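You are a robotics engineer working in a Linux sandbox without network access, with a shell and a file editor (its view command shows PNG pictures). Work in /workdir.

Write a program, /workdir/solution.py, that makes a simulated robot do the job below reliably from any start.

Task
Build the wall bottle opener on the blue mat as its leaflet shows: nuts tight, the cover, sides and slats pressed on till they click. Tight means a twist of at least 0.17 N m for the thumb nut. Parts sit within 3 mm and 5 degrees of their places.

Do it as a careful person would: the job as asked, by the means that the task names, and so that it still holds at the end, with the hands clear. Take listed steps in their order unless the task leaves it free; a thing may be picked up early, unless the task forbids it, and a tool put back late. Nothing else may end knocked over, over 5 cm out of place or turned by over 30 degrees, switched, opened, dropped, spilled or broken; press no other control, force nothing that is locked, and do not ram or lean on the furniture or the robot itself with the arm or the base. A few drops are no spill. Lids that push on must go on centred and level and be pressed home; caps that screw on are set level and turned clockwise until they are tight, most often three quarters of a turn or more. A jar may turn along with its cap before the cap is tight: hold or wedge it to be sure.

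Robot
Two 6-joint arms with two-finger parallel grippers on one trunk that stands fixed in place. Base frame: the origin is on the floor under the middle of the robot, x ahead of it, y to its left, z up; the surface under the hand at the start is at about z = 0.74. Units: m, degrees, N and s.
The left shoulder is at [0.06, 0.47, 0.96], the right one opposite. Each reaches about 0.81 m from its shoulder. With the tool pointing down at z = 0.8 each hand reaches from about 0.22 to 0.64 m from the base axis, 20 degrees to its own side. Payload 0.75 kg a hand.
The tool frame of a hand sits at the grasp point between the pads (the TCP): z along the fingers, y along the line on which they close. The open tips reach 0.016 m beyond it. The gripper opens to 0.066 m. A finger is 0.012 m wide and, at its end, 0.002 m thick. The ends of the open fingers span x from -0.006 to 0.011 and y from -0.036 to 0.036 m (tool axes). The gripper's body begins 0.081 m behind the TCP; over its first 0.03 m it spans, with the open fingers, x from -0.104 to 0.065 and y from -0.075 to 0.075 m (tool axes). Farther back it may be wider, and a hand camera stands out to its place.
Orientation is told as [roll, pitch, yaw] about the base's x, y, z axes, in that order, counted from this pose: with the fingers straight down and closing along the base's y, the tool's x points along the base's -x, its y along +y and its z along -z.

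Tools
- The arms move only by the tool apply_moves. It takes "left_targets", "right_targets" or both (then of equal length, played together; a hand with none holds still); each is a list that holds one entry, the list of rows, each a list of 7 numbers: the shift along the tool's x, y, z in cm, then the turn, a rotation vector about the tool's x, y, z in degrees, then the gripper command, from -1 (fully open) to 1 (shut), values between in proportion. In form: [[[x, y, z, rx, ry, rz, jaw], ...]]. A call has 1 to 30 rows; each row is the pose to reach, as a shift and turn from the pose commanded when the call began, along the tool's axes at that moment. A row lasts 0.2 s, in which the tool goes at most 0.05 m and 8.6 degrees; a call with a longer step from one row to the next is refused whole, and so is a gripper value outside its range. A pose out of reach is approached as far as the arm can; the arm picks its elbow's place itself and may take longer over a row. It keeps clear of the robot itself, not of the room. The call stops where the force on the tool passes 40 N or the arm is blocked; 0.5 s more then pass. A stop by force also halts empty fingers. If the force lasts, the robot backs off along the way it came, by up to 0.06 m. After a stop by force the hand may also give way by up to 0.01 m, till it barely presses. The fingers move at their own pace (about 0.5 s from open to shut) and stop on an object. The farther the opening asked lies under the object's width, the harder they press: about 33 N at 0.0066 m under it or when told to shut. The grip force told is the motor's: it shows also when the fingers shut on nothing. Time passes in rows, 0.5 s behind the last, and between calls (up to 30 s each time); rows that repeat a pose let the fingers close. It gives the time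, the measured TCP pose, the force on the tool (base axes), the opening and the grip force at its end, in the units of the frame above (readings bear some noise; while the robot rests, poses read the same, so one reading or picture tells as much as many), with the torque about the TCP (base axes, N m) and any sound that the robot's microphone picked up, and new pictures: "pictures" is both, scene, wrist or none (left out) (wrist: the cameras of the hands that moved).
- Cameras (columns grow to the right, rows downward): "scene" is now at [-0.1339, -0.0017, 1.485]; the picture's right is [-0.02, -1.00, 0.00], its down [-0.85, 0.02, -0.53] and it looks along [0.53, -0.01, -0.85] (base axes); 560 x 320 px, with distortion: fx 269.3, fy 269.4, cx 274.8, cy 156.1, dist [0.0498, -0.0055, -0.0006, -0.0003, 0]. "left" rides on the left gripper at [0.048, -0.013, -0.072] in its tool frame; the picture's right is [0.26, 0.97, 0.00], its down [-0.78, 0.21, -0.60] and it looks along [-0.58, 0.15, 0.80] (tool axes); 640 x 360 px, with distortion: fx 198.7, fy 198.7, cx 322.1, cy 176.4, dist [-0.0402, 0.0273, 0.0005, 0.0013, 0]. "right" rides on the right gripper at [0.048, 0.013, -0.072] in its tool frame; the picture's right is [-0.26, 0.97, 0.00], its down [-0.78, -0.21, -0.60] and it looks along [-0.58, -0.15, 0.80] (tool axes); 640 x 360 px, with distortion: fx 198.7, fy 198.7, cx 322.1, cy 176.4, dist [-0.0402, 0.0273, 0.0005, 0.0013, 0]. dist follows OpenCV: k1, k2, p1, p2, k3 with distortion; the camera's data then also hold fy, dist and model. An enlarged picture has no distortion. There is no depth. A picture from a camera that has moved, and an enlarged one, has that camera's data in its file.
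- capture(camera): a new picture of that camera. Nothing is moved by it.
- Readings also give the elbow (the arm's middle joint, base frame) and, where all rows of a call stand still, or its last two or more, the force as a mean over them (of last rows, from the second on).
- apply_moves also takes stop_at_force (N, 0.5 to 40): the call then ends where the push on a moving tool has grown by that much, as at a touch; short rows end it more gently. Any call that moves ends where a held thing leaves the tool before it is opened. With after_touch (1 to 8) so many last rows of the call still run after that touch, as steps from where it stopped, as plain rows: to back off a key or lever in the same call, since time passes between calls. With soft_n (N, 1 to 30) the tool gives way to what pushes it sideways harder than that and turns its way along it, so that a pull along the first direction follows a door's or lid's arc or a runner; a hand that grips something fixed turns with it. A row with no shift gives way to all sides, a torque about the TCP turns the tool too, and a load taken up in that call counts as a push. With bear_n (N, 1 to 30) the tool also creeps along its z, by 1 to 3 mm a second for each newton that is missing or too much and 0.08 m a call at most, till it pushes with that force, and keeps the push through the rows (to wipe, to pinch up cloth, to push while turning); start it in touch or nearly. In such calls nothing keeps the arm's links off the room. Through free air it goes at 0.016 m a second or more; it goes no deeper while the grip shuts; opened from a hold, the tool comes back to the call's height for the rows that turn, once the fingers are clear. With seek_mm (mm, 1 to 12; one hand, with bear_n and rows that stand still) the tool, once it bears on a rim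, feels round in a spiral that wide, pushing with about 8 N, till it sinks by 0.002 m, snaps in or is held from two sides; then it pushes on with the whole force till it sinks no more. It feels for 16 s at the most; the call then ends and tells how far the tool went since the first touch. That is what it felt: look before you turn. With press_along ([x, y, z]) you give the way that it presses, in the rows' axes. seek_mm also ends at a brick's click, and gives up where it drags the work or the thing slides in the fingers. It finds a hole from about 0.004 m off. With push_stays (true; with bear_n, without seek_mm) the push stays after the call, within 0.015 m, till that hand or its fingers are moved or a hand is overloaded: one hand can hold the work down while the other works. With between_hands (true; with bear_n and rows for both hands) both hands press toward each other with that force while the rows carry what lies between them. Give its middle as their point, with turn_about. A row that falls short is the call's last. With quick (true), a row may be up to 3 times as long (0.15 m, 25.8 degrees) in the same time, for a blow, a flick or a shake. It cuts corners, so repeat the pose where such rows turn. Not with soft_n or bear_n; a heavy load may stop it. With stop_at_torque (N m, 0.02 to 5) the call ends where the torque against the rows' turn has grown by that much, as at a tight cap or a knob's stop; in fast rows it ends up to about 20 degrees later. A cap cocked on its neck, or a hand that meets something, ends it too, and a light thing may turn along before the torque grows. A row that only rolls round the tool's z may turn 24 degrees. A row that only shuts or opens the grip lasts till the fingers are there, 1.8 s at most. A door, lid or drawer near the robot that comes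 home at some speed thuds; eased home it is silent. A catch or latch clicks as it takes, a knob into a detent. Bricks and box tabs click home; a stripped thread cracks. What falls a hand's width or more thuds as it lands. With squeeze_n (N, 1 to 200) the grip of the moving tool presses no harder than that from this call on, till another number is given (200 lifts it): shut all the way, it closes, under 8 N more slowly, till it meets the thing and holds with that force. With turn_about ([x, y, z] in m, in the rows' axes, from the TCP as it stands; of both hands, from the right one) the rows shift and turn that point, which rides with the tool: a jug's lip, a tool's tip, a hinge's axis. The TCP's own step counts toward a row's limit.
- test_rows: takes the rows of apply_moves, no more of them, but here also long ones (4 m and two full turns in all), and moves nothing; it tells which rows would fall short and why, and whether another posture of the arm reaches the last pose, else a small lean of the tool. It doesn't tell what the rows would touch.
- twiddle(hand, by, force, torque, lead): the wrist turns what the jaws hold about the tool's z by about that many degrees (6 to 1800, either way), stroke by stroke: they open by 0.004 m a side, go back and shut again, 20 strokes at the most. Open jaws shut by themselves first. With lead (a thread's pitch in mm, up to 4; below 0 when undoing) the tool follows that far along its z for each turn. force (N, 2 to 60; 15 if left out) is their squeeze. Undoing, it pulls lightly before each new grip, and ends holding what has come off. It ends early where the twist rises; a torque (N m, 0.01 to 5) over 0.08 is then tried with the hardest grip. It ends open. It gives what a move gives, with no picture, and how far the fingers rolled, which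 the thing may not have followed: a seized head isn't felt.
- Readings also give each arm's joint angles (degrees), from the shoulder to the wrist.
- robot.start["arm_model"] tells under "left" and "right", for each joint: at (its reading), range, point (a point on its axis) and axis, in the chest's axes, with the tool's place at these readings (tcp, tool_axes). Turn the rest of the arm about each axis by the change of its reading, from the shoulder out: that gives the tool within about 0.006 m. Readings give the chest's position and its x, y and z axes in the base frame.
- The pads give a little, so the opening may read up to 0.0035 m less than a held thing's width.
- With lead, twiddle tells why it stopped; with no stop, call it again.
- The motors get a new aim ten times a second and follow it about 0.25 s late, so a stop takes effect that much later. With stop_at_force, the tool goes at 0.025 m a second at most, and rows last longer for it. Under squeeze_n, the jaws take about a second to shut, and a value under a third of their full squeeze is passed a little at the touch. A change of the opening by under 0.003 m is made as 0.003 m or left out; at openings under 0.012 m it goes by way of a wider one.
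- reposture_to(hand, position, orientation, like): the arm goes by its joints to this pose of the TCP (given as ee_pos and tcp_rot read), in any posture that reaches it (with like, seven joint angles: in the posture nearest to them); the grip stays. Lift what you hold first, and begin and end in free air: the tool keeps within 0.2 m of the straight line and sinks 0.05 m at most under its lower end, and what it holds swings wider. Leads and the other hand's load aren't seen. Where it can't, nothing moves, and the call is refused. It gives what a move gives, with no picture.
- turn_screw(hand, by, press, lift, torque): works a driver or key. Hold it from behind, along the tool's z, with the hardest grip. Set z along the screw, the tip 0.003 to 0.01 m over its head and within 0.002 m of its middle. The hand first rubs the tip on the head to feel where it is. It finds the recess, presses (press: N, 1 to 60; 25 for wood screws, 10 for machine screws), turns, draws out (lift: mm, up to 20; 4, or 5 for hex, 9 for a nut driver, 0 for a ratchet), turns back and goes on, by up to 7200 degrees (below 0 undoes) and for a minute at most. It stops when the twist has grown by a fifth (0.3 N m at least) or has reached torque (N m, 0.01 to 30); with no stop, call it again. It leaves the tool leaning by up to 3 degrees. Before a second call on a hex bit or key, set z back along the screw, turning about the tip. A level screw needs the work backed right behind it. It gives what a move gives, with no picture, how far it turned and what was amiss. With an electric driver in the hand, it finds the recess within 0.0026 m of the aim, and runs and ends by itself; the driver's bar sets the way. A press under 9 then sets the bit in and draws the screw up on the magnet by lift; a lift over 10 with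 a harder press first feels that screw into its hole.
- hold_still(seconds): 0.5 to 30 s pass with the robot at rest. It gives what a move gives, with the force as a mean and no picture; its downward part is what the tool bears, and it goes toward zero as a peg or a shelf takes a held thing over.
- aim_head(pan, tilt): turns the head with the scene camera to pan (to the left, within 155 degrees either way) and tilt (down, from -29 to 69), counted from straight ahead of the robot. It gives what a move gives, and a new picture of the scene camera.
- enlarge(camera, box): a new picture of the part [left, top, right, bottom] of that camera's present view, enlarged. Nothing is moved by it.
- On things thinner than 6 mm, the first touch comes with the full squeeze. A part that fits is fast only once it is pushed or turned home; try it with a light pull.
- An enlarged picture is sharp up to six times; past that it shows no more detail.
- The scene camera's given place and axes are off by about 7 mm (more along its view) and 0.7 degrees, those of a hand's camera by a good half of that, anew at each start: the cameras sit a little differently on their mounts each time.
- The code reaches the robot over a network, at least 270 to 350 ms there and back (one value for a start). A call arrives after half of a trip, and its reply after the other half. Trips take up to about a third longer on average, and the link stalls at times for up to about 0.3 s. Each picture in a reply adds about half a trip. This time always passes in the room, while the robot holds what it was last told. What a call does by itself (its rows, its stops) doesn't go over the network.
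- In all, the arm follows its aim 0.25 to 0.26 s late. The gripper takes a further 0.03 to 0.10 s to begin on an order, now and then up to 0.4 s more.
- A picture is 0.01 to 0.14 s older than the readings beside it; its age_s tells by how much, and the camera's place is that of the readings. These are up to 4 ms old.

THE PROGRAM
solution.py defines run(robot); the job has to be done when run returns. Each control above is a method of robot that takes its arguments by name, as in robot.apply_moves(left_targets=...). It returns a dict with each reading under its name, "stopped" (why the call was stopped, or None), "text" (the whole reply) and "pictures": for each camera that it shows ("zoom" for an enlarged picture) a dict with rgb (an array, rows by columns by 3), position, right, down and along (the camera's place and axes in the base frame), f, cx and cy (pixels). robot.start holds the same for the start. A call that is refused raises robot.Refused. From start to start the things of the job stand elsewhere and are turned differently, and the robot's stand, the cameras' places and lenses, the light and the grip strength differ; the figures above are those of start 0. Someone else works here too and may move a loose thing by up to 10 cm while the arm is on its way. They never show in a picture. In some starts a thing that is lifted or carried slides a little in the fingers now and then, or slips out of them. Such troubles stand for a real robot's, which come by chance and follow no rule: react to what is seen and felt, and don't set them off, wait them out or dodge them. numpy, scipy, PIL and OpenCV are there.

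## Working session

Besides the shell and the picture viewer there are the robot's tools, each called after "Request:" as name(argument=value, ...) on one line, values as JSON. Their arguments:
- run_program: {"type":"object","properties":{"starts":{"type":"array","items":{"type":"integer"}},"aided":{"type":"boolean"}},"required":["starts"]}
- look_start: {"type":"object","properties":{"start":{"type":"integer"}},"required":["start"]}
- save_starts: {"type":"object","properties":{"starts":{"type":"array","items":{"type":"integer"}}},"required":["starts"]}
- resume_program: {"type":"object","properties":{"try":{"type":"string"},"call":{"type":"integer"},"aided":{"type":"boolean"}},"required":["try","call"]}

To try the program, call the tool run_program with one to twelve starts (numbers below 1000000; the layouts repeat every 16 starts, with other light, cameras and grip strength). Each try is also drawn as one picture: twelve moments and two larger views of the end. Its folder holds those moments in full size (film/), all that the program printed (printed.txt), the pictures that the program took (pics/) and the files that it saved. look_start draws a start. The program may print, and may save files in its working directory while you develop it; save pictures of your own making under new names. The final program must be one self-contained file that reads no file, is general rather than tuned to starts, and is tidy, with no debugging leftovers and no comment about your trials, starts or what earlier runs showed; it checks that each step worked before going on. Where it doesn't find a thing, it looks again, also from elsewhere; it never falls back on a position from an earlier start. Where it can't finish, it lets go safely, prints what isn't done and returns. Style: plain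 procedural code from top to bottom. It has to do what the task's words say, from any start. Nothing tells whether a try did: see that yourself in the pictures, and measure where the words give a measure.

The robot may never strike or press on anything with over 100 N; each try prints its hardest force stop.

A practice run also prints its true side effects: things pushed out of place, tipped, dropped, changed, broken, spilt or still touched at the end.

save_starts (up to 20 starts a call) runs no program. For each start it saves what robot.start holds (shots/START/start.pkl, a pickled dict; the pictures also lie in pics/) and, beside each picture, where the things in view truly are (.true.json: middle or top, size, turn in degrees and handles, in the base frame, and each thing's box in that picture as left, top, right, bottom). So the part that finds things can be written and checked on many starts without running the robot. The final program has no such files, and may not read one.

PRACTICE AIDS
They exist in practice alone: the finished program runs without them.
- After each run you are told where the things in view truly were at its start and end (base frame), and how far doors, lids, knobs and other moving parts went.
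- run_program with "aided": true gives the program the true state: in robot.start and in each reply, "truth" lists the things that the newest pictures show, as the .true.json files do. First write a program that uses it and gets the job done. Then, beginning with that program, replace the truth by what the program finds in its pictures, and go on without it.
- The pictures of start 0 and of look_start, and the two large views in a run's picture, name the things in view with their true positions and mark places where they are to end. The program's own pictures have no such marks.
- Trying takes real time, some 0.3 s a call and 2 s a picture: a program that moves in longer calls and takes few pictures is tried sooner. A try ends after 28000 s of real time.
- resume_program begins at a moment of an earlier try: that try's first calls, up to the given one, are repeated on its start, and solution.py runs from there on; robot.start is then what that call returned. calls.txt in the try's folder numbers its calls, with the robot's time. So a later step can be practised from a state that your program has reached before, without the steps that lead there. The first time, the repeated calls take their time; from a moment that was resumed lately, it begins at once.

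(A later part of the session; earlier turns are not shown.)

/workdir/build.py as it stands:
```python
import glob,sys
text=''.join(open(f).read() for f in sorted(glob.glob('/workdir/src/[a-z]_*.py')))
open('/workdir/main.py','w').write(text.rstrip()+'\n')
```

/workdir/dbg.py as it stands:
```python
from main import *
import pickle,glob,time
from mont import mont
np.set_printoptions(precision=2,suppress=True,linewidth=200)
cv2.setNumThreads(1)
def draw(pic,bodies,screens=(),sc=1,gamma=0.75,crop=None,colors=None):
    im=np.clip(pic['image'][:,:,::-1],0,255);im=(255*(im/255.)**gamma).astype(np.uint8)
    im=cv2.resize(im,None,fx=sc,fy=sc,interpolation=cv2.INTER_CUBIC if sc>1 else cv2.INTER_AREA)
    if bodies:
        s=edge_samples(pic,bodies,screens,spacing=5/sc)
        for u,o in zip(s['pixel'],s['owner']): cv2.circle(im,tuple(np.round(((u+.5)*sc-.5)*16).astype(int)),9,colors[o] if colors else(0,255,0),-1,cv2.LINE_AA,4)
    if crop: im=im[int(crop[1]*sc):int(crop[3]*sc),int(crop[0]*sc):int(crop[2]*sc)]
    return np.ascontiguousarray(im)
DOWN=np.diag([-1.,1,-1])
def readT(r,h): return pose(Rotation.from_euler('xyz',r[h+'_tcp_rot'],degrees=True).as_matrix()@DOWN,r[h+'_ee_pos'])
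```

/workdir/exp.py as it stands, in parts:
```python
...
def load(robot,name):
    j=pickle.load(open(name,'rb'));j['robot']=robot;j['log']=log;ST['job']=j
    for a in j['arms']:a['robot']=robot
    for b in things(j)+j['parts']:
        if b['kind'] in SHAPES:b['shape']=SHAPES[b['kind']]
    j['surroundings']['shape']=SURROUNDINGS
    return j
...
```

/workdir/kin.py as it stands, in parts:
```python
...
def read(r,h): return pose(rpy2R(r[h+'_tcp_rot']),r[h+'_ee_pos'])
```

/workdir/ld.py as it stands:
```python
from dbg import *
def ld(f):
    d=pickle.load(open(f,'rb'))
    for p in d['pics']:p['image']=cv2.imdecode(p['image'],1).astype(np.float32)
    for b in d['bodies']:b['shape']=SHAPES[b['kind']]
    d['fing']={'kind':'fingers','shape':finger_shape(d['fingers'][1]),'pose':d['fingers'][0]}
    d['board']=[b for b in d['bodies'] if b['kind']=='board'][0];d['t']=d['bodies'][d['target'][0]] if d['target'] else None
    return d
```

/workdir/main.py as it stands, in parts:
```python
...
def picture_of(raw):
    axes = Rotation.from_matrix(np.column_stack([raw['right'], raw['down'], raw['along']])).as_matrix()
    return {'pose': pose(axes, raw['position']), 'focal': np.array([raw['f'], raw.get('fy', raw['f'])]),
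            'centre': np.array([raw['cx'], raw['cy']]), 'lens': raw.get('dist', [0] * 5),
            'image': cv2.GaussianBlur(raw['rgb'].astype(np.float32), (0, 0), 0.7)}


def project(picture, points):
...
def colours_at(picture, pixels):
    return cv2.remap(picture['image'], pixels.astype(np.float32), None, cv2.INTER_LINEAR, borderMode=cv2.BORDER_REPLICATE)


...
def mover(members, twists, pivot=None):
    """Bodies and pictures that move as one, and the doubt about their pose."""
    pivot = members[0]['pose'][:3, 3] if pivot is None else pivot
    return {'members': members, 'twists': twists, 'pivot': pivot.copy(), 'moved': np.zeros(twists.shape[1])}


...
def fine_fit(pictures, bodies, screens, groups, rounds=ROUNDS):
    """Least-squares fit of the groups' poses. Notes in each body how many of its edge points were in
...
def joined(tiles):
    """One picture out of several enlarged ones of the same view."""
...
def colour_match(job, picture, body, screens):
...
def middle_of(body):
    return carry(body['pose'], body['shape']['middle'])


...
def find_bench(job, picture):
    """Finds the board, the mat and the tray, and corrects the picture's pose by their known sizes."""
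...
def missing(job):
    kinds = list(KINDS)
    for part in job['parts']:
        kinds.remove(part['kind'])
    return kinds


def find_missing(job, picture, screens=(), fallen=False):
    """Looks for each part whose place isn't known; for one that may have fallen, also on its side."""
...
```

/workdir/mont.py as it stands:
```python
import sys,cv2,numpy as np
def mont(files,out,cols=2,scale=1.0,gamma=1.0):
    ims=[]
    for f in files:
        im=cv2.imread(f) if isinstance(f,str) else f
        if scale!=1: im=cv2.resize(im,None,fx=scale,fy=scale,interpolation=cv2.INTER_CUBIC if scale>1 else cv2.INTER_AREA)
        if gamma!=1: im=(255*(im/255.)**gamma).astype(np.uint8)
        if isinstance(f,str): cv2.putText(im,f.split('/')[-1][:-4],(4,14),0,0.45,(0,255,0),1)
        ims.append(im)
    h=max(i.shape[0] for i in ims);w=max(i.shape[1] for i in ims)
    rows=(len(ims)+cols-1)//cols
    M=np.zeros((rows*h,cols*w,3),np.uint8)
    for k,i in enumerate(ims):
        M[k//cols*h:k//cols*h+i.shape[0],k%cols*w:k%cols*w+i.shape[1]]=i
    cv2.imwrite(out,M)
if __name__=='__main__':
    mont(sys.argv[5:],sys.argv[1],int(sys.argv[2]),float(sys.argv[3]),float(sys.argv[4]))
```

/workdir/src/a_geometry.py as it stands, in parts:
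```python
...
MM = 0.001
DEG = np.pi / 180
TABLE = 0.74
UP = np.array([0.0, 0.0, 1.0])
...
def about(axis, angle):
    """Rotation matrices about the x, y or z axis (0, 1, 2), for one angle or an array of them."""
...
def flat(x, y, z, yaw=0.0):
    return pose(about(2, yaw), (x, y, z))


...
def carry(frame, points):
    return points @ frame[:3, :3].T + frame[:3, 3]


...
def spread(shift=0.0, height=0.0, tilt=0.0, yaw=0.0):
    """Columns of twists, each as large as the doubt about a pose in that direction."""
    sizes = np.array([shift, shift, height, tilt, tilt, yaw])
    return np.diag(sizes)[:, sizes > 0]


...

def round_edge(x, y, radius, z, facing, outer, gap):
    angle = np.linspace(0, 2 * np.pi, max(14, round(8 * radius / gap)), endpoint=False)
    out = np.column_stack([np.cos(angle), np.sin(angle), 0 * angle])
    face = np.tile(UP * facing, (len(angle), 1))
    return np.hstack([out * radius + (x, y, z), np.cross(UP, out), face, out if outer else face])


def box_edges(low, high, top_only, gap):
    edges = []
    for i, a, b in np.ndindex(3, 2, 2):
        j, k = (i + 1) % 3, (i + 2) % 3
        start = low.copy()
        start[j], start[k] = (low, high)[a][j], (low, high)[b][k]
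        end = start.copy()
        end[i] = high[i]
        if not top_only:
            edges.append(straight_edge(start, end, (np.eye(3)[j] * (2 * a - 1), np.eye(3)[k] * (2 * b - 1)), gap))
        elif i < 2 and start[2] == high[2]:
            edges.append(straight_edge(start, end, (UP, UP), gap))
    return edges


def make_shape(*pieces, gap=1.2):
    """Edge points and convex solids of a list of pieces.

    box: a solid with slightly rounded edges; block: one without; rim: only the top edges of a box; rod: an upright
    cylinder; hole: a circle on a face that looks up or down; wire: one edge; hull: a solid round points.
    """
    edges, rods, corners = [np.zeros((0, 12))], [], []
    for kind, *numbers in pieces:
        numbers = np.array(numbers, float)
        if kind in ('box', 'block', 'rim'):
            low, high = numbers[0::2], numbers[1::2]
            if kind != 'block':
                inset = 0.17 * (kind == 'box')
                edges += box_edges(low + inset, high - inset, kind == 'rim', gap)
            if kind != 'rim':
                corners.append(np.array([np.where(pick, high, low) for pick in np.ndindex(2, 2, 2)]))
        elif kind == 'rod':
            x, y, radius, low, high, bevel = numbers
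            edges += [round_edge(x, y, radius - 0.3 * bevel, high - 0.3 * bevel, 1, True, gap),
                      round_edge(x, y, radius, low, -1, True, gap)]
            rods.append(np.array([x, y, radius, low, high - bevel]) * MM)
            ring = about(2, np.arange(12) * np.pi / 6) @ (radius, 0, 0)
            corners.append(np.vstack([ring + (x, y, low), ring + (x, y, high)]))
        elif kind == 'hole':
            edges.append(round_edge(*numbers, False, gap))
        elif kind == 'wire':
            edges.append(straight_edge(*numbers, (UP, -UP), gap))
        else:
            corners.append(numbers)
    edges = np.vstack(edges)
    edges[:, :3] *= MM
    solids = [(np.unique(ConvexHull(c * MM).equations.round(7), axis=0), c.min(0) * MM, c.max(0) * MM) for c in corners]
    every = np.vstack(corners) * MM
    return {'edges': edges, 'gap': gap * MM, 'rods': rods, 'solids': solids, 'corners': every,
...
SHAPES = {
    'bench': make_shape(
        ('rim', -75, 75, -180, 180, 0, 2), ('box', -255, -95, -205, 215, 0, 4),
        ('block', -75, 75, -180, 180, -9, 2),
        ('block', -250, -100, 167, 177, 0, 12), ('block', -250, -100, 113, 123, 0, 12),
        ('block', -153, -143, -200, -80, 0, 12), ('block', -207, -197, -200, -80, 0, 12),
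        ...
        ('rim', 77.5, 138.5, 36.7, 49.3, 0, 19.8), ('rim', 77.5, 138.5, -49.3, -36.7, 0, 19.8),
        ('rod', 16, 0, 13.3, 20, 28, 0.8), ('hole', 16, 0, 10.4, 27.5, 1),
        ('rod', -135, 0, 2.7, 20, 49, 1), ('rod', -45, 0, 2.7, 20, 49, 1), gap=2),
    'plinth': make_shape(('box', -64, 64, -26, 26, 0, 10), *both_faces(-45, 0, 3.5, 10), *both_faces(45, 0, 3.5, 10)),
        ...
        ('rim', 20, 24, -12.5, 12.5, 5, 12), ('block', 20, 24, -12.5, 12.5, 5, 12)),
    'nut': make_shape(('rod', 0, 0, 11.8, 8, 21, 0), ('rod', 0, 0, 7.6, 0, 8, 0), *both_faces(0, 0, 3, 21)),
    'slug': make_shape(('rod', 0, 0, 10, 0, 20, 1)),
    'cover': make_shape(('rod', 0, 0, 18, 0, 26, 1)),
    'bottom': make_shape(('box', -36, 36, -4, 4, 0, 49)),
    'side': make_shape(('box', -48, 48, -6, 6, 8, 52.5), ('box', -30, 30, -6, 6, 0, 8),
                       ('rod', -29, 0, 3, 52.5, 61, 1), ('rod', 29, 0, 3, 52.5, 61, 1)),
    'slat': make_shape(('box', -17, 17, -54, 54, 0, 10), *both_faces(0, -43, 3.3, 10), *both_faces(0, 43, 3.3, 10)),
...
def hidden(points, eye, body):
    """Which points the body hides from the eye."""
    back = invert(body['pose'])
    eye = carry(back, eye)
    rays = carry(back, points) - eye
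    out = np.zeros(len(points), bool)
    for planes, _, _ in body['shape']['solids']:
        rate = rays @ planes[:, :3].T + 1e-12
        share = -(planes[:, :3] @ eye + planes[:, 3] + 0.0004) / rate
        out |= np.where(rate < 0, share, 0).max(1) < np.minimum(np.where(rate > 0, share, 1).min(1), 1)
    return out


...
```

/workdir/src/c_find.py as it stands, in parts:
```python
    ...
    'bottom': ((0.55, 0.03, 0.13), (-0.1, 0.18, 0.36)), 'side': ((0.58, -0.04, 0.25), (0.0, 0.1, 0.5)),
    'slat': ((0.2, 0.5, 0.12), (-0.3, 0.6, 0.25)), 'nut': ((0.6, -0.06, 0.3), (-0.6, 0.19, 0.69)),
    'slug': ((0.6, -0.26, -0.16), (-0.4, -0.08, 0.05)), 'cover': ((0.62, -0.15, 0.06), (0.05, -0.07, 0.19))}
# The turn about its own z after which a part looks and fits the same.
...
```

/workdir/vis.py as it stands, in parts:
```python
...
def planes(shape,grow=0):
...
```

```bash
cd /workdir; cat runs/024_start0/log.txt; cut -c1-170 runs/024_start3/log.txt | head -48; cd runs/024_start3; python3 ../../mont.py ../../v/a.png 1 0.8 1 L009.jpg L010.jpg L011.jpg
```

```text
#16 L1 ok x1 m0.83 brd 0.89/152 cam 13.9/3.2 
#18 L2 ok x1 m0.80 brd 0.82/183 cam 2.3/0.4 
#20 L3 ok x1 m0.79 brd 0.80/191 cam 0.8/0.5 
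#30 L4 ok x1 m0.82 brd 0.83/170 cam 13.1/7.4 
#32 L5 ok x1 m0.81 brd 0.86/256 cam 9.8/0.8 
#34 L6 ok x1 m0.76 brd 0.83/178 cam 1.3/0.3 
#37 L7 ok x1 m0.76 brd 0.82/231 cam 0.9/0.1 
#40 L8 ok x1 m0.79 brd 0.76/222 cam 0.9/0.2 
#42 L9 ok x1 m0.81 brd 0.74/69 cam 0.5/0.1 
#44 L10 ok x1 m0.82 brd 0.85/184 cam 1.1/0.1 
#47 L11 ok x1 m0.76 brd 0.85/224 cam 1.4/0.1 
#50 L12 ok x1 m0.80 brd 0.79/266 cam 0.9/0.3 
#52 L13 ok x1 m0.83 brd 0.88/109 cam 0.2/0.1 
#54 L14 ok x1 m0.79 brd 0.77/144 cam 1.7/0.2 
#54 PLAN slug None
#16 L1 ok x1 m0.83 brd 0.86/193 cam 5.5/1.7 
#18 L2 ok x1 m0.80 brd 0.85/179 cam 3.6/0.3 
#20 L3 ok x1 m0.74 brd 0.77/192 cam 0.3/0.3 
#30 L4 ok x1 m0.76 brd 0.80/172 cam 14.1/5.1 
#32 L5 ok x1 m0.77 brd 0.86/243 cam 5.2/0.3 
#34 L6 ok x1 m0.75 brd 0.78/175 cam 2.6/0.4 
#34 PLAN slug ('fit', 'right', np.float64(2.7), 35, array([-0.,  0., 12.]))
#34 take_hold
 #39 L7 ok x2 m0.62 brd 0.59/172 cam 1.7/0.5 slug 0.58/180 true [ 243. -195.    8.] err [-1.2 -1.9  0.1] tilt 0/0
#49 L8 ok x2 m0.69 brd 0.68/364 cam 1.0/0.3 slug 0.76/174 true [17.  0. 63.] err [-1.5  1.8 -0.5] tilt 2/1 at [ 0.4 -1.4 32.5  1.1  2.2  0.3]
#49 lower_onto
 #52 L9 ok x2 m0.70 brd 0.69/319 cam 0.6/0.1 slug 0.81/147 true [20. -4. 38.] err [-2.   2.2 -0.6] tilt 1/1 at [-2.4  1.4  7.4  0.   0.6 -0. ]
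 #54   bear 4 [-0.3  0.5  7.1  0.1  0.1 -0. ] [7.2, 5.9, 6.8]
 #55   bear 4 [-0.3  0.5  7.1  0.1  0.3 -0.2] [-9.6, -12.5, 7.3]
 #56   bear 4 [ 0.6  0.   7.2  0.2  0.4 -0.1] [-10.9, -13.6, 9.2]
 #57   bear 4 [ 1.  -0.2  7.4  0.1  0.1 -0.2] [12.1, 11.7, -0.3]
 #58   bear 4 [ 1.  -0.   7.4  0.   0.  -0.2] [12.7, 12.8, -0.1]
 #59   bear 4 [ 0.3  0.5  7.5 -0.  -0.1 -0.1] [12.2, 12.8, -1.8]
 #60   bear 4 [-0.5  1.6  7.6 -0.  -0.1 -0.1] [12.6, 13.9, -0.3]
 #61   bear 4 [-1.8  2.8  7.3  0.4  0.4 -0. ] [-9.0, -8.3, 4.0]
 #62   bear 4 [-1.4  2.5  7.2  0.3  0.5  0.1] [-12.0, -12.5, 8.6]
 #63   bear 4 [-0.6  1.8  7.4  0.3  0.5  0.1] [-13.3, -11.9, 9.6]
 #64   bear 4 [0.5 1.  7.4 0.3 0.4 0.2] [-11.7, -11.4, 8.6]
 #65   bear 4 [0.6 1.1 7.3 0.4 0.3 0.6] [-6.1, -3.5, 5.3]
 #66   bear 4 [0.5 1.  7.4 0.5 0.3 0.6] [-4.9, -3.1, 4.3]
 #67   bear 4 [0.4 0.3 7.4 0.3 0.5 0.6] [-11.9, -12.9, 8.6]
 #68   bear 4 [0.5 0.3 7.5 0.3 0.5 0.6] [-9.6, -8.9, 5.7]
 #69   bear 4 [0.6 0.2 7.5 0.3 0.5 0.6] [-8.2, -8.3, 6.0]
 #70   bear 4 [0.5 0.1 7.5 0.4 0.5 0.2] [-0.3, 0.2, 3.7]
 #71   bear 4 [ 1.6 -0.7  7.5  0.2  0.2  0.1] [-4.5, -5.2, 8.1]
#71 lower_onto FALSE
#75 L10 ok x2 m0.64 brd 0.64/345 cam 0.2/0.1 slug 0.67/175 true [17. -3. 54.] err [-1.3  2.3 -1.3] tilt 1/0 at [ 0.3  0.7 22.7 -0.1 -0.8  0.2]
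#75 lower_onto
 #78 L11 ok x2 m0.67 brd 0.66/321 cam 0.1/0.1 slug 0.78/175 true [20. -4. 44.] err [-1.6  1.9 -0.5] tilt 3/2 at [-3.2  1.8 13.6  1.3  2.6  0.1]
 #80   bear 4 [ 1.  -0.1  7.8 -0.2 -0.3 -0.1] [8.0, 8.9, 7.6]
 #81   bear 4 [ 0.5  0.3  7.8 -0.2 -0.1  0.4] [12.6, 13.1, -1.4]
 #82   bear 4 [ 0.1  0.3  7.7 -0.2  0.1  0.2] [-9.3, -11.8, 7.4]
 #83   bear 4 [ 0.6  0.1  7.7  0.2  0.1 -0.2] [-11.6, -13.5, 8.2]
 #84   bear 4 [ 0.7  0.1  7.8  0.2  0.1 -0.1] [-10.7, -11.5, 8.0]
 #85   bear 4 [ 0.9  0.3  7.8 -0.1 -0.2 -0.1] [12.9, 13.5, -1.3]
 #86   bear 4 [ 0.8  0.3  7.8 -0.1 -0.2 -0.1] [10.7, 12.6, -0.3]
 #87   bear 4 [ 0.8  0.4  7.8 -0.1 -0.3 -0.1] [12.2, 12.6, -0.3]
 #88   bear 4 [-0.1  1.3  7.6 -0.  -0.3 -0.1] [11.1, 14.3, -2.1]
 #89   bear 4 [-0.6  1.5  7.7 -0.1 -0.1  0.1] [-2.7, -1.3, 4.1]
 #90   bear 4 [-0.7  1.5  7.7 -0.1 -0.   0. ] [-7.1, -6.6, 5.3]
 #91   bear 4 [-0.5  1.7  7.9 -0.   0.1  0.1] [-11.7, -10.9, 4.5]
 #92   bear 4 [-0.5  1.6  7.7  0.4  0.3  0.4] [-12.9, -11.9, 8.6]
 #93   bear 4 [0.3 0.7 7.5 0.4 0.3 0.5] [-10.5, -8.2, 8.2]
```

View /workdir/v/a.png

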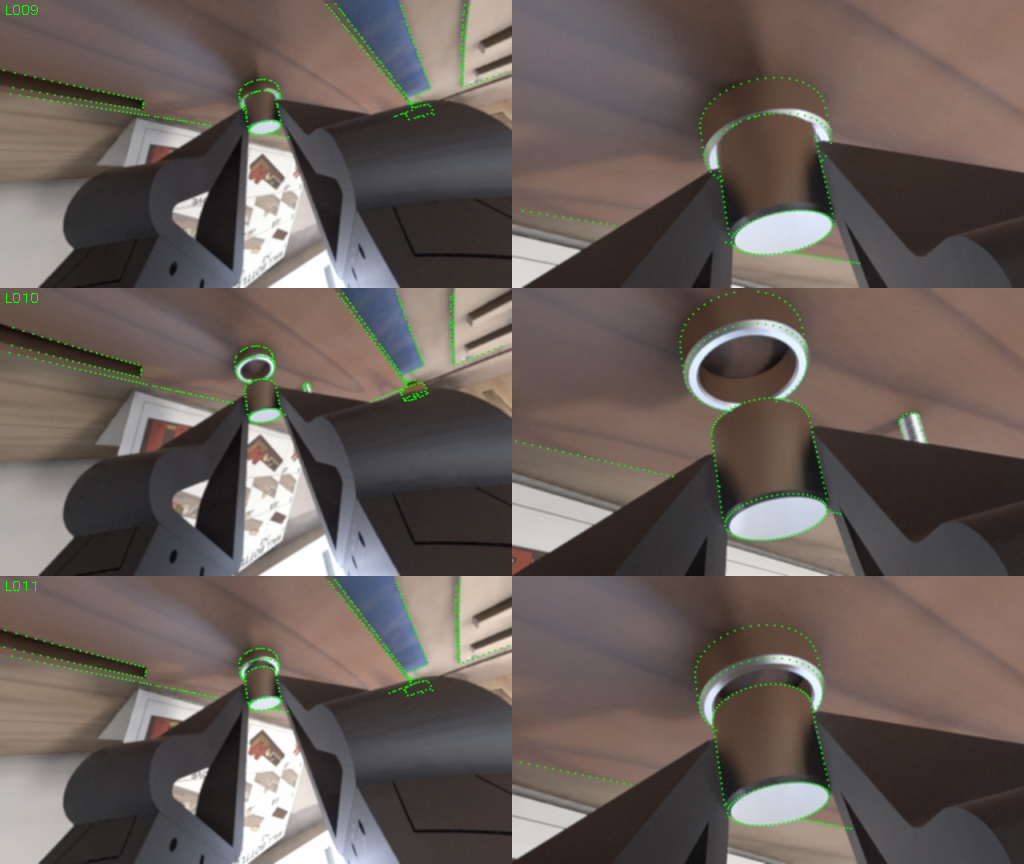

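```bash
cd /workdir; python3 - <<'E'
from ld import *
ims=[]
for f,crop in(('runs/024_start3/L010.pkl',(190,0,430,330)),('runs/024_start3/L007.pkl',None)):
    d=ld(f);p=d['pics'][1]
    if crop is None:
        c=project(p,middle_of(d['t']))[0];crop=(c[0]-120,max(0,c[1]-165),c[0]+120,max(0,c[1]-165)+330)
    ims.append(draw(p,d['bodies'],[d['fing']],sc=3,crop=crop,gamma=.6))
mont(ims,'v/a.png',2)
E
```

```text
(no output)
```

View /workdir/v/a.png

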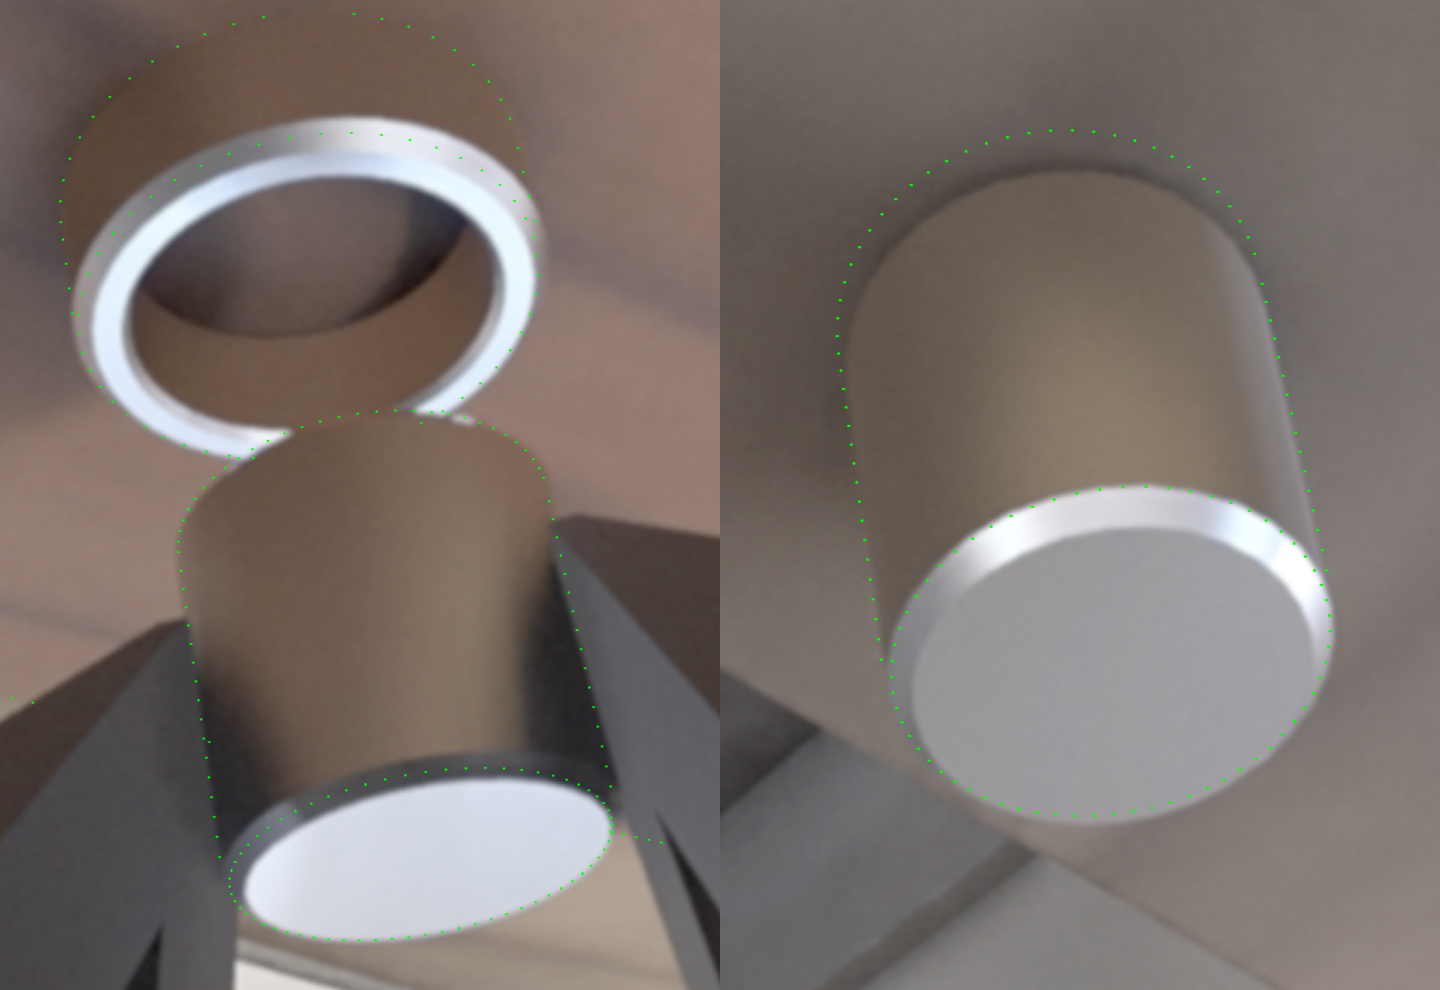

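```bash
cd /workdir; python3 - <<'E'
s=open('src/a_geometry.py').read()
a=s.index('def round_edge(');b=s.index('def box_edges(')
s=s[:a]+'''def round_edge(x, y, radius, z, slopes, gap):
    """A circle between two faces, whose normals rise by these slopes (degrees) from straight outward."""
    angle = np.linspace(0, 2 * np.pi, max(14, round(8 * radius / gap)), endpoint=False)
    out = np.column_stack([np.cos(angle), np.sin(angle), 0 * angle])
    normals = [out * np.cos(slope * DEG) + UP * np.sin(slope * DEG) for slope in slopes]
    return np.hstack([out * radius + (x, y, z), np.cross(UP, out), *normals])


'''+s[b:]
a=s.index("            x, y, radius, low, high, bevel = numbers");b=s.index("        elif kind == 'wire':")
s=s[:a]+'''            x, y, radius, low, high, foot, head = numbers
            circles = [(radius, low + foot, (0, -45 if foot else -90)), (radius, high - head, (0, 45 if head else 90))]
            circles += [(radius - head, high, (45, 90))] * (head > 0)
            edges += [round_edge(x, y, *circle, gap) for circle in circles]
            rods.append(np.array([x, y, radius, low + foot, high - head]) * MM)
            ring = about(2, np.arange(12) * np.pi / 6) @ (radius, 0, 0)
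            corners.append(np.vstack([ring + (x, y, low), ring + (x, y, high)]))
        elif kind == 'hole':
            edges.append(round_edge(*numbers[:4], [90 * numbers[4]] * 2, gap))
'''+s[b:]
s=s.replace("    cylinder; hole:","    cylinder with chamfers at its foot and head; hole:").replace("hole: a circle on a face that looks up or down; wire: one edge; hull: a solid round points.","hole: a circle on a face that looks up or down;\n    wire: one edge; hull: a solid round points.")
s=s.replace("('rod', 16, 0, 13.3, 20, 28, 0.8), ('hole', 16, 0, 10.4, 27.5, 1),","('rod', 16, 0, 13.3, 20, 28, 0, 1), ('hole', 16, 0, 10.6, 28, 1),")
s=s.replace("2.7, 20, 49, 1)","2.7, 20, 49, 0, 0)").replace("('rod', 0, 0, 11.8, 8, 21, 0), ('rod', 0, 0, 7.6, 0, 8, 0)","('rod', 0, 0, 11.8, 8, 21, 0, 0), ('rod', 0, 0, 7.6, 0, 8, 0, 0)")
s=s.replace("('rod', 0, 0, 10, 0, 20, 1)","('rod', 0, 0, 10, 0, 20, 1, 1)").replace("('rod', 0, 0, 18, 0, 26, 1)","('rod', 0, 0, 18, 0, 26, 0, 1)").replace("52.5, 61, 1)","52.5, 61, 0, 1)")
s=s.replace("share = -(planes[:, :3] @ eye + planes[:, 3] + 0.0004) / rate","share = -(planes[:, :3] @ eye + planes[:, 3] + 0.0008) / rate")
open('src/a_geometry.py','w').write(s)
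E
python3 build.py; cat >> ld.py <<'E'
import json
def raw(f):
    j=json.load(open(f[:-4]+'.json'));j=j.get('camera',j);j['rgb']=cv2.imread(f)[:,:,::-1];return picture_of(j)
def over(run):
    fs=sorted(glob.glob(run+'/pics/*.png'));out=[]
    for f in fs[3:]:
        if 'zoom' in f:out.append(raw(f))
        elif out:break
    return joined(out)
E
cat runs/024_start0/pics/005_zoom.json | head -c 600; python3 - <<'E'
from ld import *
p=over('runs/024_start0');job={'parts':[]};print(find_bench(job,p));find_missing(job,p);print(missing(job),[(q['kind'],round(q['merit'],2)) for q in job['parts']])
b={'kind':'slug','shape':SHAPES['slug'],'pose':flat(.259,.128,TABLE)};fine_fit([p],[b],[],[mover([b],spread(.004,.001))]);print(b['match'],b['seen'],colour_match(job,p,b,[]),b['pose'][:3,3]*1e3)
c=project(p,middle_of(b))[0];print(c,p['image'].shape)
cv2.imwrite('v/a.png',draw(p,[b],sc=4,crop=(c[0]-80,c[1]-60,c[0]+80,c[1]+60)))
E
```

```text
{"position": [-0.1249, 0.0042, 1.4959], "right": [0.051, -0.9987, 0.0], "down": [-0.7647, -0.0391, -0.6432], "along": [0.6423, 0.0328, -0.7657], "f": 1072.7, "cx": 550.4, "cy": 179.2, "age_s": 0.077}Traceback (most recent call last):
  File "<stdin>", line 1, in <module>
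  File "/workdir/ld.py", line 1, in <module>
    from dbg import *
  File "/workdir/dbg.py", line 1, in <module>
    from main import *
  File "/workdir/main.py", line 173, in <module>
    'board': make_shape(
             ~~~~~~~~~~^
        ('box', -165, 165, -56, 56, 0, 19.9), ('rim', 142.7, 151.6, -36.7, 36.7, 0, 19.8),
        ^^^^^^^^^^^^^^^^^^^^^^^^^^^^^^^^^^^^^^^^^^^^^^^^^^^^^^^^^^^^^^^^^^^^^^^^^^^^^^^^^^
        ('rim', 77.5, 138.5, 36.7, 49.3, 0, 19.8), ('rim', 77.5, 138.5, -49.3, -36.7, 0, 19.8),
        ^^^^^^^^^^^^^^^^^^^^^^^^^^^^^^^^^^^^^^^^^^^^^^^^^^^^^^^^^^^^^^^^^^^^^^^^^^^^^^^^^^^^^^^
        ('rod', 16, 0, 13.3, 20, 28, 0, 1), ('hole', 16, 0, 10.6, 28, 1),
        ^^^^^^^^^^^^^^^^^^^^^^^^^^^^^^^^^^^^^^^^^^^^^^^^^^^^^^^^^^^^^^^^^
        ('rod', -135, 0, 2.7, 20, 49, 0, 0), ('rod', -45, 0, 2.7, 20, 49, 0, 0), gap=2),
        ^^^^^^^^^^^^^^^^^^^^^^^^^^^^^^^^^^^^^^^^^^^^^^^^^^^^^^^^^^^^^^^^^^^^^^^^^^^^^^^
  File "/workdir/main.py", line 142, in make_shape
    circles += [(radius - head, high, (45, 90))] * (head > 0)
               ~~~~~~~~~~~~~~~~~~~~~~~~~~~~~~~~~~^~~~~~~~~~~~
TypeError: can't multiply sequence by non-int of type 'numpy.bool'
```

View /workdir/v/a.png

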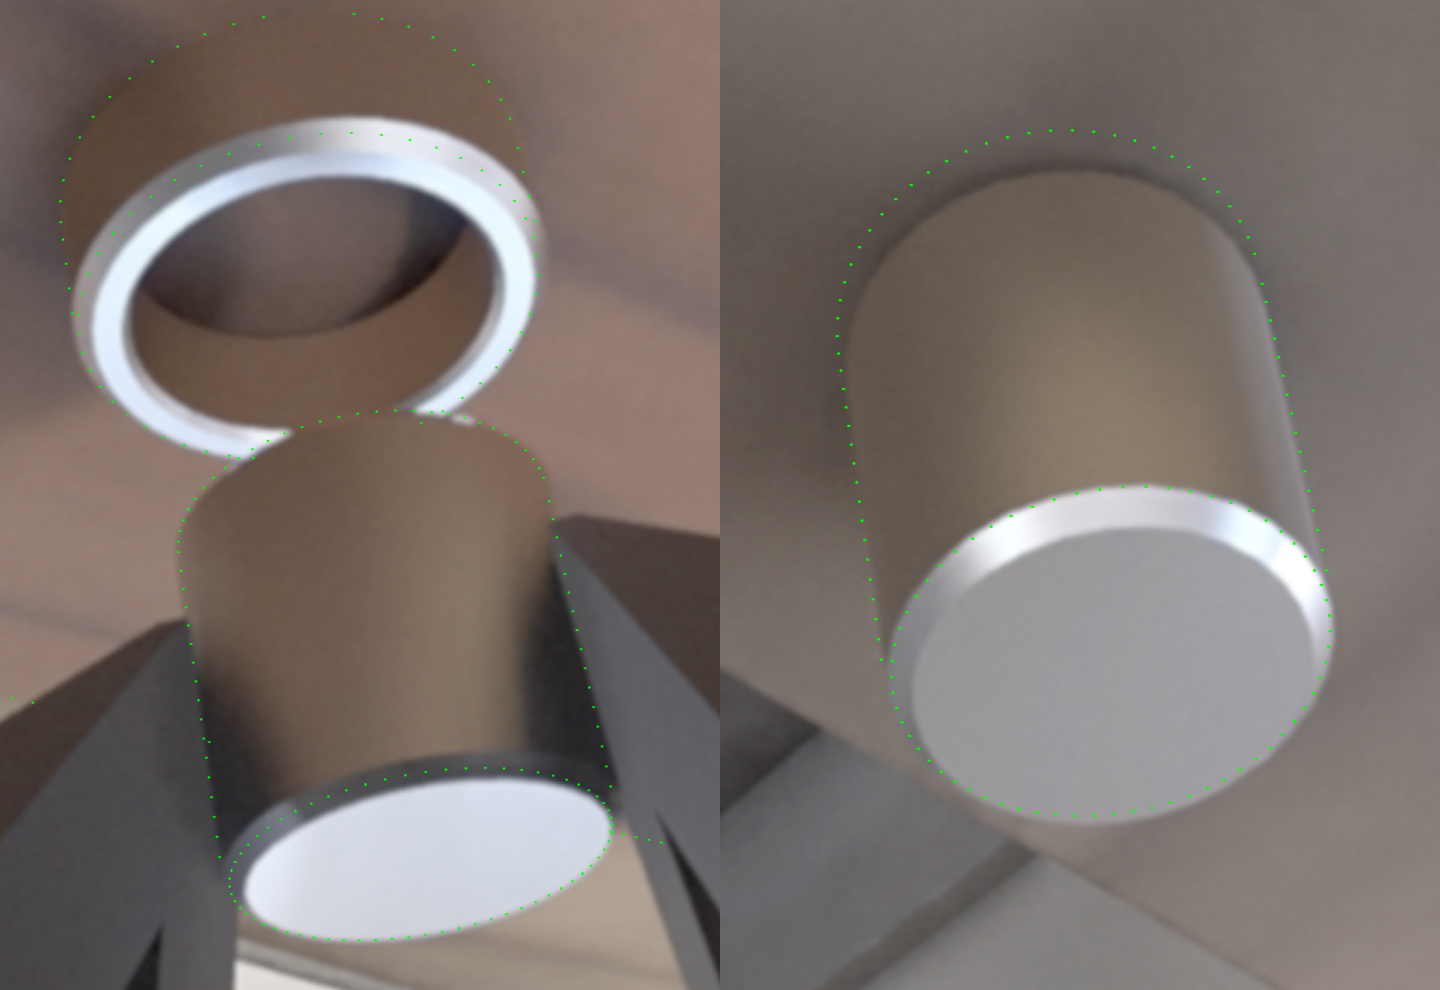

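```bash
cd /workdir; python3 - <<'E'
s=open('src/a_geometry.py').read()
s=s.replace("circles += [(radius - head, high, (45, 90))] * (head > 0)","circles += [(radius - head, high, (45, 90))] if head else []")
open('src/a_geometry.py','w').write(s)
E
python3 build.py;python3 - <<'E'
from ld import *
p=over('runs/024_start0');job={'parts':[]};print(find_bench(job,p));find_missing(job,p);print(missing(job),[(q['kind'],round(q['merit'],2)) for q in job['parts']])
b={'kind':'slug','shape':SHAPES['slug'],'pose':flat(.259,.128,TABLE)};fine_fit([p],[b],[],[mover([b],spread(.004,.001))]);print(b['match'],b['seen'],colour_match(job,p,b,[]),b['pose'][:3,3]*1e3)
c=project(p,middle_of(b))[0];print(c,p['image'].shape,colours_at(p,project(p,carry(b['pose'],np.array([[0,0,.02],[-.01,0,.01]])))[0][None]),p['table tone'])
cv2.imwrite('v/a.png',draw(p,[b],sc=3,crop=(c[0]-80,c[1]-60,c[0]+80,c[1]+60)))
E
```

```text
True
['slug'] [('side', np.float64(0.8)), ('side', np.float64(0.76)), ('bottom', np.float64(0.87)), ('plinth', np.float64(0.88)), ('opener', np.float64(0.88)), ('slat', np.float64(0.85)), ('slat', np.float64(0.8)), ('cover', np.float64(0.77)), ('nut', np.float64(0.83)), ('nut', np.float64(0.81))]
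0.34241526904495595 53 0.3417742239592841 [257.49 127.73 739.91]
[417.82 410.16] (487, 1043, 3) [[[ 92.32  86.42  86.01]
  [222.84 233.26 249.98]]] [96.72 72.16 61.08]
```

View /workdir/v/a.png

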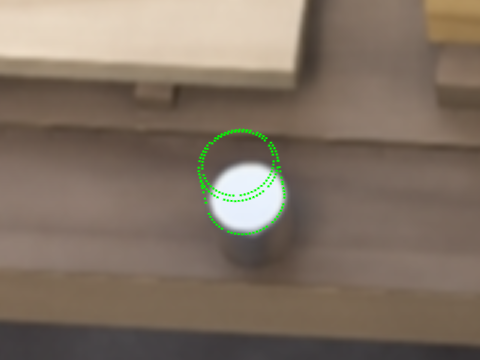

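```bash
cd /workdir; sed -i "s/'slug': ((0.6, -0.26, -0.16)/'slug': ((1.2, -0.34, -0.24)/; s/'nut': ((0.6, -0.06, 0.3)/'nut': ((1.1, -0.16, 0.14)/" src/c_find.py; python3 build.py; python3 - <<'E'
from ld import *
for r in('runs/024_start0','runs/024_start3'):
    p=over(r);job={'parts':[]};find_bench(job,p);find_missing(job,p);print(missing(job),[(q['kind'],float(round(q['merit'],2))) for q in job['parts']])
E
python3 t_find.py 1 | cut -c1-400
```

```text
[] [('side', 0.8), ('side', 0.76), ('bottom', 0.87), ('plinth', 0.88), ('opener', 0.88), ('slat', 0.85), ('slat', 0.8), ('cover', 0.77), ('nut', 0.83), ('nut', 0.81), ('slug', 0.64)]
[] [('side', 0.86), ('side', 0.81), ('bottom', 0.9), ('plinth', 0.92), ('opener', 0.84), ('slat', 0.91), ('slat', 0.79), ('cover', 0.82), ('nut', 0.85), ('nut', 0.83), ('slug', 0.65)]
2 11.2s (581, 1074, 3) bench 0.58 board 0.85 [594.77  28.51] side 0.89 e0.8/-0; side 0.86 e0.7/-0; bottom 0.62 e0.5/-0; plinth 0.91 e0.9/-0; opener 0.78 e0.5/-0; slat 0.92 e1.3/-0; slat 0.87 e1.4/-0; cover 0.77 e1.0/0; nut 0.75 e5.5/0; nut MISSING; slug 0.61 e1.3/0
4 12.6s (592, 1090, 3) bench 0.65 board 0.84 [588.83 -17.14] side 0.85 e1.9/-0; side 0.85 e1.5/-0; bottom 0.87 e1.2/-0; plinth 0.92 e2.0/-0; opener 0.86 e1.5/-0; slat 0.92 e2.5/-1; slat 0.91 e1.9/-0; cover 0.77 e1.2/0; nut 0.86 e2.8/0; nut 0.73 e1.9/0; slug 0.66 e2.4/0
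9 12.8s (539, 989, 3) bench 0.53 board 0.86 [577.06  88.91] side 0.81 e0.7/0; side 0.81(0.49) e0.7/-0; bottom 0.82 e0.9/0; plinth 0.89 e0.5/-0; opener 0.82 e0.7/-1; slat 0.86 e0.8/-0; slat 0.81 e0.8/-0; cover 0.77 e0.6/0; nut 0.84 e0.5/0; nut 0.80 e0.2/0; slug 0.68 e0.8/0
10 12.8s (598, 1091, 3) bench 0.61 board 0.82 [535.63  43.52] side 0.83 e1.9/0; side 0.83 e1.7/0; bottom 0.90 e1.1/0; plinth 0.89 e2.2/0; opener 0.89 e2.0/0; slat 0.91 e0.9/1; slat 0.81 e1.5/0; cover 0.75 e1.6/0; nut 0.87 e0.8/0; nut 0.85 e0.8/0; slug 0.75 e1.7/0
12 12.8s (565, 1032, 3) bench 0.54 board 0.82 [544.58 -66.21] side 0.78 e2.9/-1; side 0.78 e3.4/-1; bottom 0.87 e2.3/-1; plinth 0.96 e3.0/-1; opener 0.77 e2.1/0; slat 0.90 e3.9/-1; slat 0.89 e3.6/-1; cover 0.78 e1.9/0; nut 0.84 e2.9/0; nut 0.77 e2.9/0; slug 0.72 e1.9/0
15 12.7s (640, 1170, 3) bench 0.56 board 0.84 [540.8   -9.74] side 0.77 e0.5/0; side 0.75 e0.5/-0; bottom 0.90 e0.6/-0; plinth 0.92 e0.5/-0; opener 0.87 e0.2/0; slat 0.89 e0.7/0; slat 0.89 e0.4/-0; cover 0.75 e1.0/0; nut 0.84 e0.2/0; nut 0.84 e0.6/0; slug 0.66 e1.8/0
```

Request:
run_program(starts=[0,3], aided=true)

```text
start 0: the program ran to its end; ended at 103 s after 60 calls; force stops 0; side effects: none; picture: runs/025_start0/film.png
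truly, at the start (base frame, m): back board middle [0.535, 0.04, 0.766], turned -90.0 degrees; pale plinth middle [0.32, 0.185, 0.757], turned -90.0 degrees; cast opener middle [0.394, 0.184, 0.762], turned -89.0 degrees; crate bottom middle [0.413, 0.04, 0.771], turned -90.0 degrees; magnet slug middle [0.259, 0.128, 0.75], turned -24.0 degrees; thumb nut middle [0.631, 0.213, 0.75], turned -102.0 degrees; crate side middle [0.313, 0.04, 0.777], turned -90.0 degrees; crate slat middle [0.358, -0.044, 0.757], turned -86.0 degrees; thumb nut middle [0.525, 0.255, 0.75], turned -102.0 degrees; crate side middle [0.363, 0.04, 0.777], turned -90.0 degrees; crate slat middle [0.36, -0.14, 0.757], turned -90.0 degrees; magnet cover middle [0.601, -0.193, 0.753], turned 38.0 degrees; end panel middle [0.505, 0.305, 0.874], turned 0.0 degrees; end panel middle [0.505, 0.368, 0.874], turned 0.0 degrees; long divider middle [0.335, 0.408, 0.786], turned -90.0 degrees; short divider middle [0.505, 0.433, 0.781], turned 0.0 degrees
truly, at the end (base frame, m): back board middle [0.533, 0.042, 0.766], turned -90.0 degrees; pale plinth middle [0.32, 0.185, 0.757], turned -90.0 degrees; cast opener middle [0.394, 0.184, 0.762], turned -89.0 degrees; crate bottom middle [0.413, 0.04, 0.771], turned -90.0 degrees; magnet slug middle [0.533, 0.025, 0.772], turned 85.0 degrees; thumb nut middle [0.631, 0.213, 0.75], turned -102.0 degrees; crate side middle [0.313, 0.04, 0.777], turned -90.0 degrees; crate slat middle [0.358, -0.044, 0.757], turned -86.0 degrees; thumb nut middle [0.525, 0.255, 0.75], turned -102.0 degrees; crate side middle [0.363, 0.04, 0.777], turned -90.0 degrees; crate slat middle [0.36, -0.14, 0.757], turned -90.0 degrees; magnet cover middle [0.601, -0.193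, 0.753], turned 38.0 degrees; leaflet middle [0.779, 0.09, 0.873], turned -96.0 degrees; end panel middle [0.505, 0.305, 0.874], turned 0.0 degrees; end panel middle [0.505, 0.368, 0.874], turned 0.0 degrees; short divider middle [0.505, 0.433, 0.781], turned 0.0 degrees
missing []
4 slug False 64s;

start 3: the program ran to its end; ended at 257 s after 157 calls; force stops 0; side effects: none; picture: runs/025_start3/film.png
truly, at the start (base frame, m): back board middle [0.535, 0.04, 0.766], turned -90.0 degrees; pale plinth middle [0.32, 0.185, 0.757], turned -90.0 degrees; cast opener middle [0.394, 0.166, 0.762], turned -85.0 degrees; crate bottom middle [0.413, 0.04, 0.771], turned -90.0 degrees; magnet slug middle [0.34, -0.203, 0.75], turned -97.0 degrees; thumb nut middle [0.479, 0.262, 0.75], turned -179.0 degrees; crate side middle [0.313, 0.04, 0.777], turned -90.0 degrees; crate slat middle [0.363, -0.057, 0.757], turned -93.0 degrees; thumb nut middle [0.59, 0.262, 0.75], turned -146.0 degrees; crate side middle [0.363, 0.04, 0.777], turned -90.0 degrees; crate slat middle [0.362, -0.138, 0.757], turned -90.0 degrees; magnet cover middle [0.482, -0.2, 0.753], turned 166.0 degrees; end panel middle [0.505, 0.304, 0.874], turned 0.0 degrees; end panel middle [0.505, 0.368, 0.874], turned 0.0 degrees; long divider middle [0.335, 0.407, 0.786], turned -90.0 degrees; short divider middle [0.505, 0.433, 0.781], turned 0.0 degrees
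truly, at the end (base frame, m): back board middle [0.531, 0.036, 0.766], turned -91.0 degrees; pale plinth middle [0.32, 0.185, 0.757], turned -90.0 degrees; cast opener middle [0.394, 0.166, 0.762], turned -85.0 degrees; crate bottom middle [0.529, -0.111, 0.778], turned 179.0 degrees; thumb nut middle [0.479, 0.262, 0.75], turned -179.0 degrees; crate side middle [0.313, 0.04, 0.777], turned -90.0 degrees; crate slat middle [0.363, -0.057, 0.757], turned -93.0 degrees; thumb nut middle [0.59, 0.262, 0.75], turned -146.0 degrees; crate side middle [0.573, -0.072, 0.783], turned -91.0 degrees; crate slat middle [0.362, -0.138, 0.757], turned -90.0 degrees; magnet cover middle [0.531, 0.02, 0.775], turned -117.0 degrees; long divider middle [0.335, 0.407, 0.786], turned -90.0 degrees; leaflet middle [0.772, 0.142, 0.873], turned -103.0 degrees; end panel middle [0.505, 0.368, 0.874], turned 0.0 degrees; end panel middle [0.505, 0.304, 0.874], turned 0.0 degrees; short divider middle [0.505, 0.433, 0.781], turned 0.0 degrees
missing []
4 slug True 63s; 5 cover True 82s; 6 bottom True 84s; 7 side False 69s;
```

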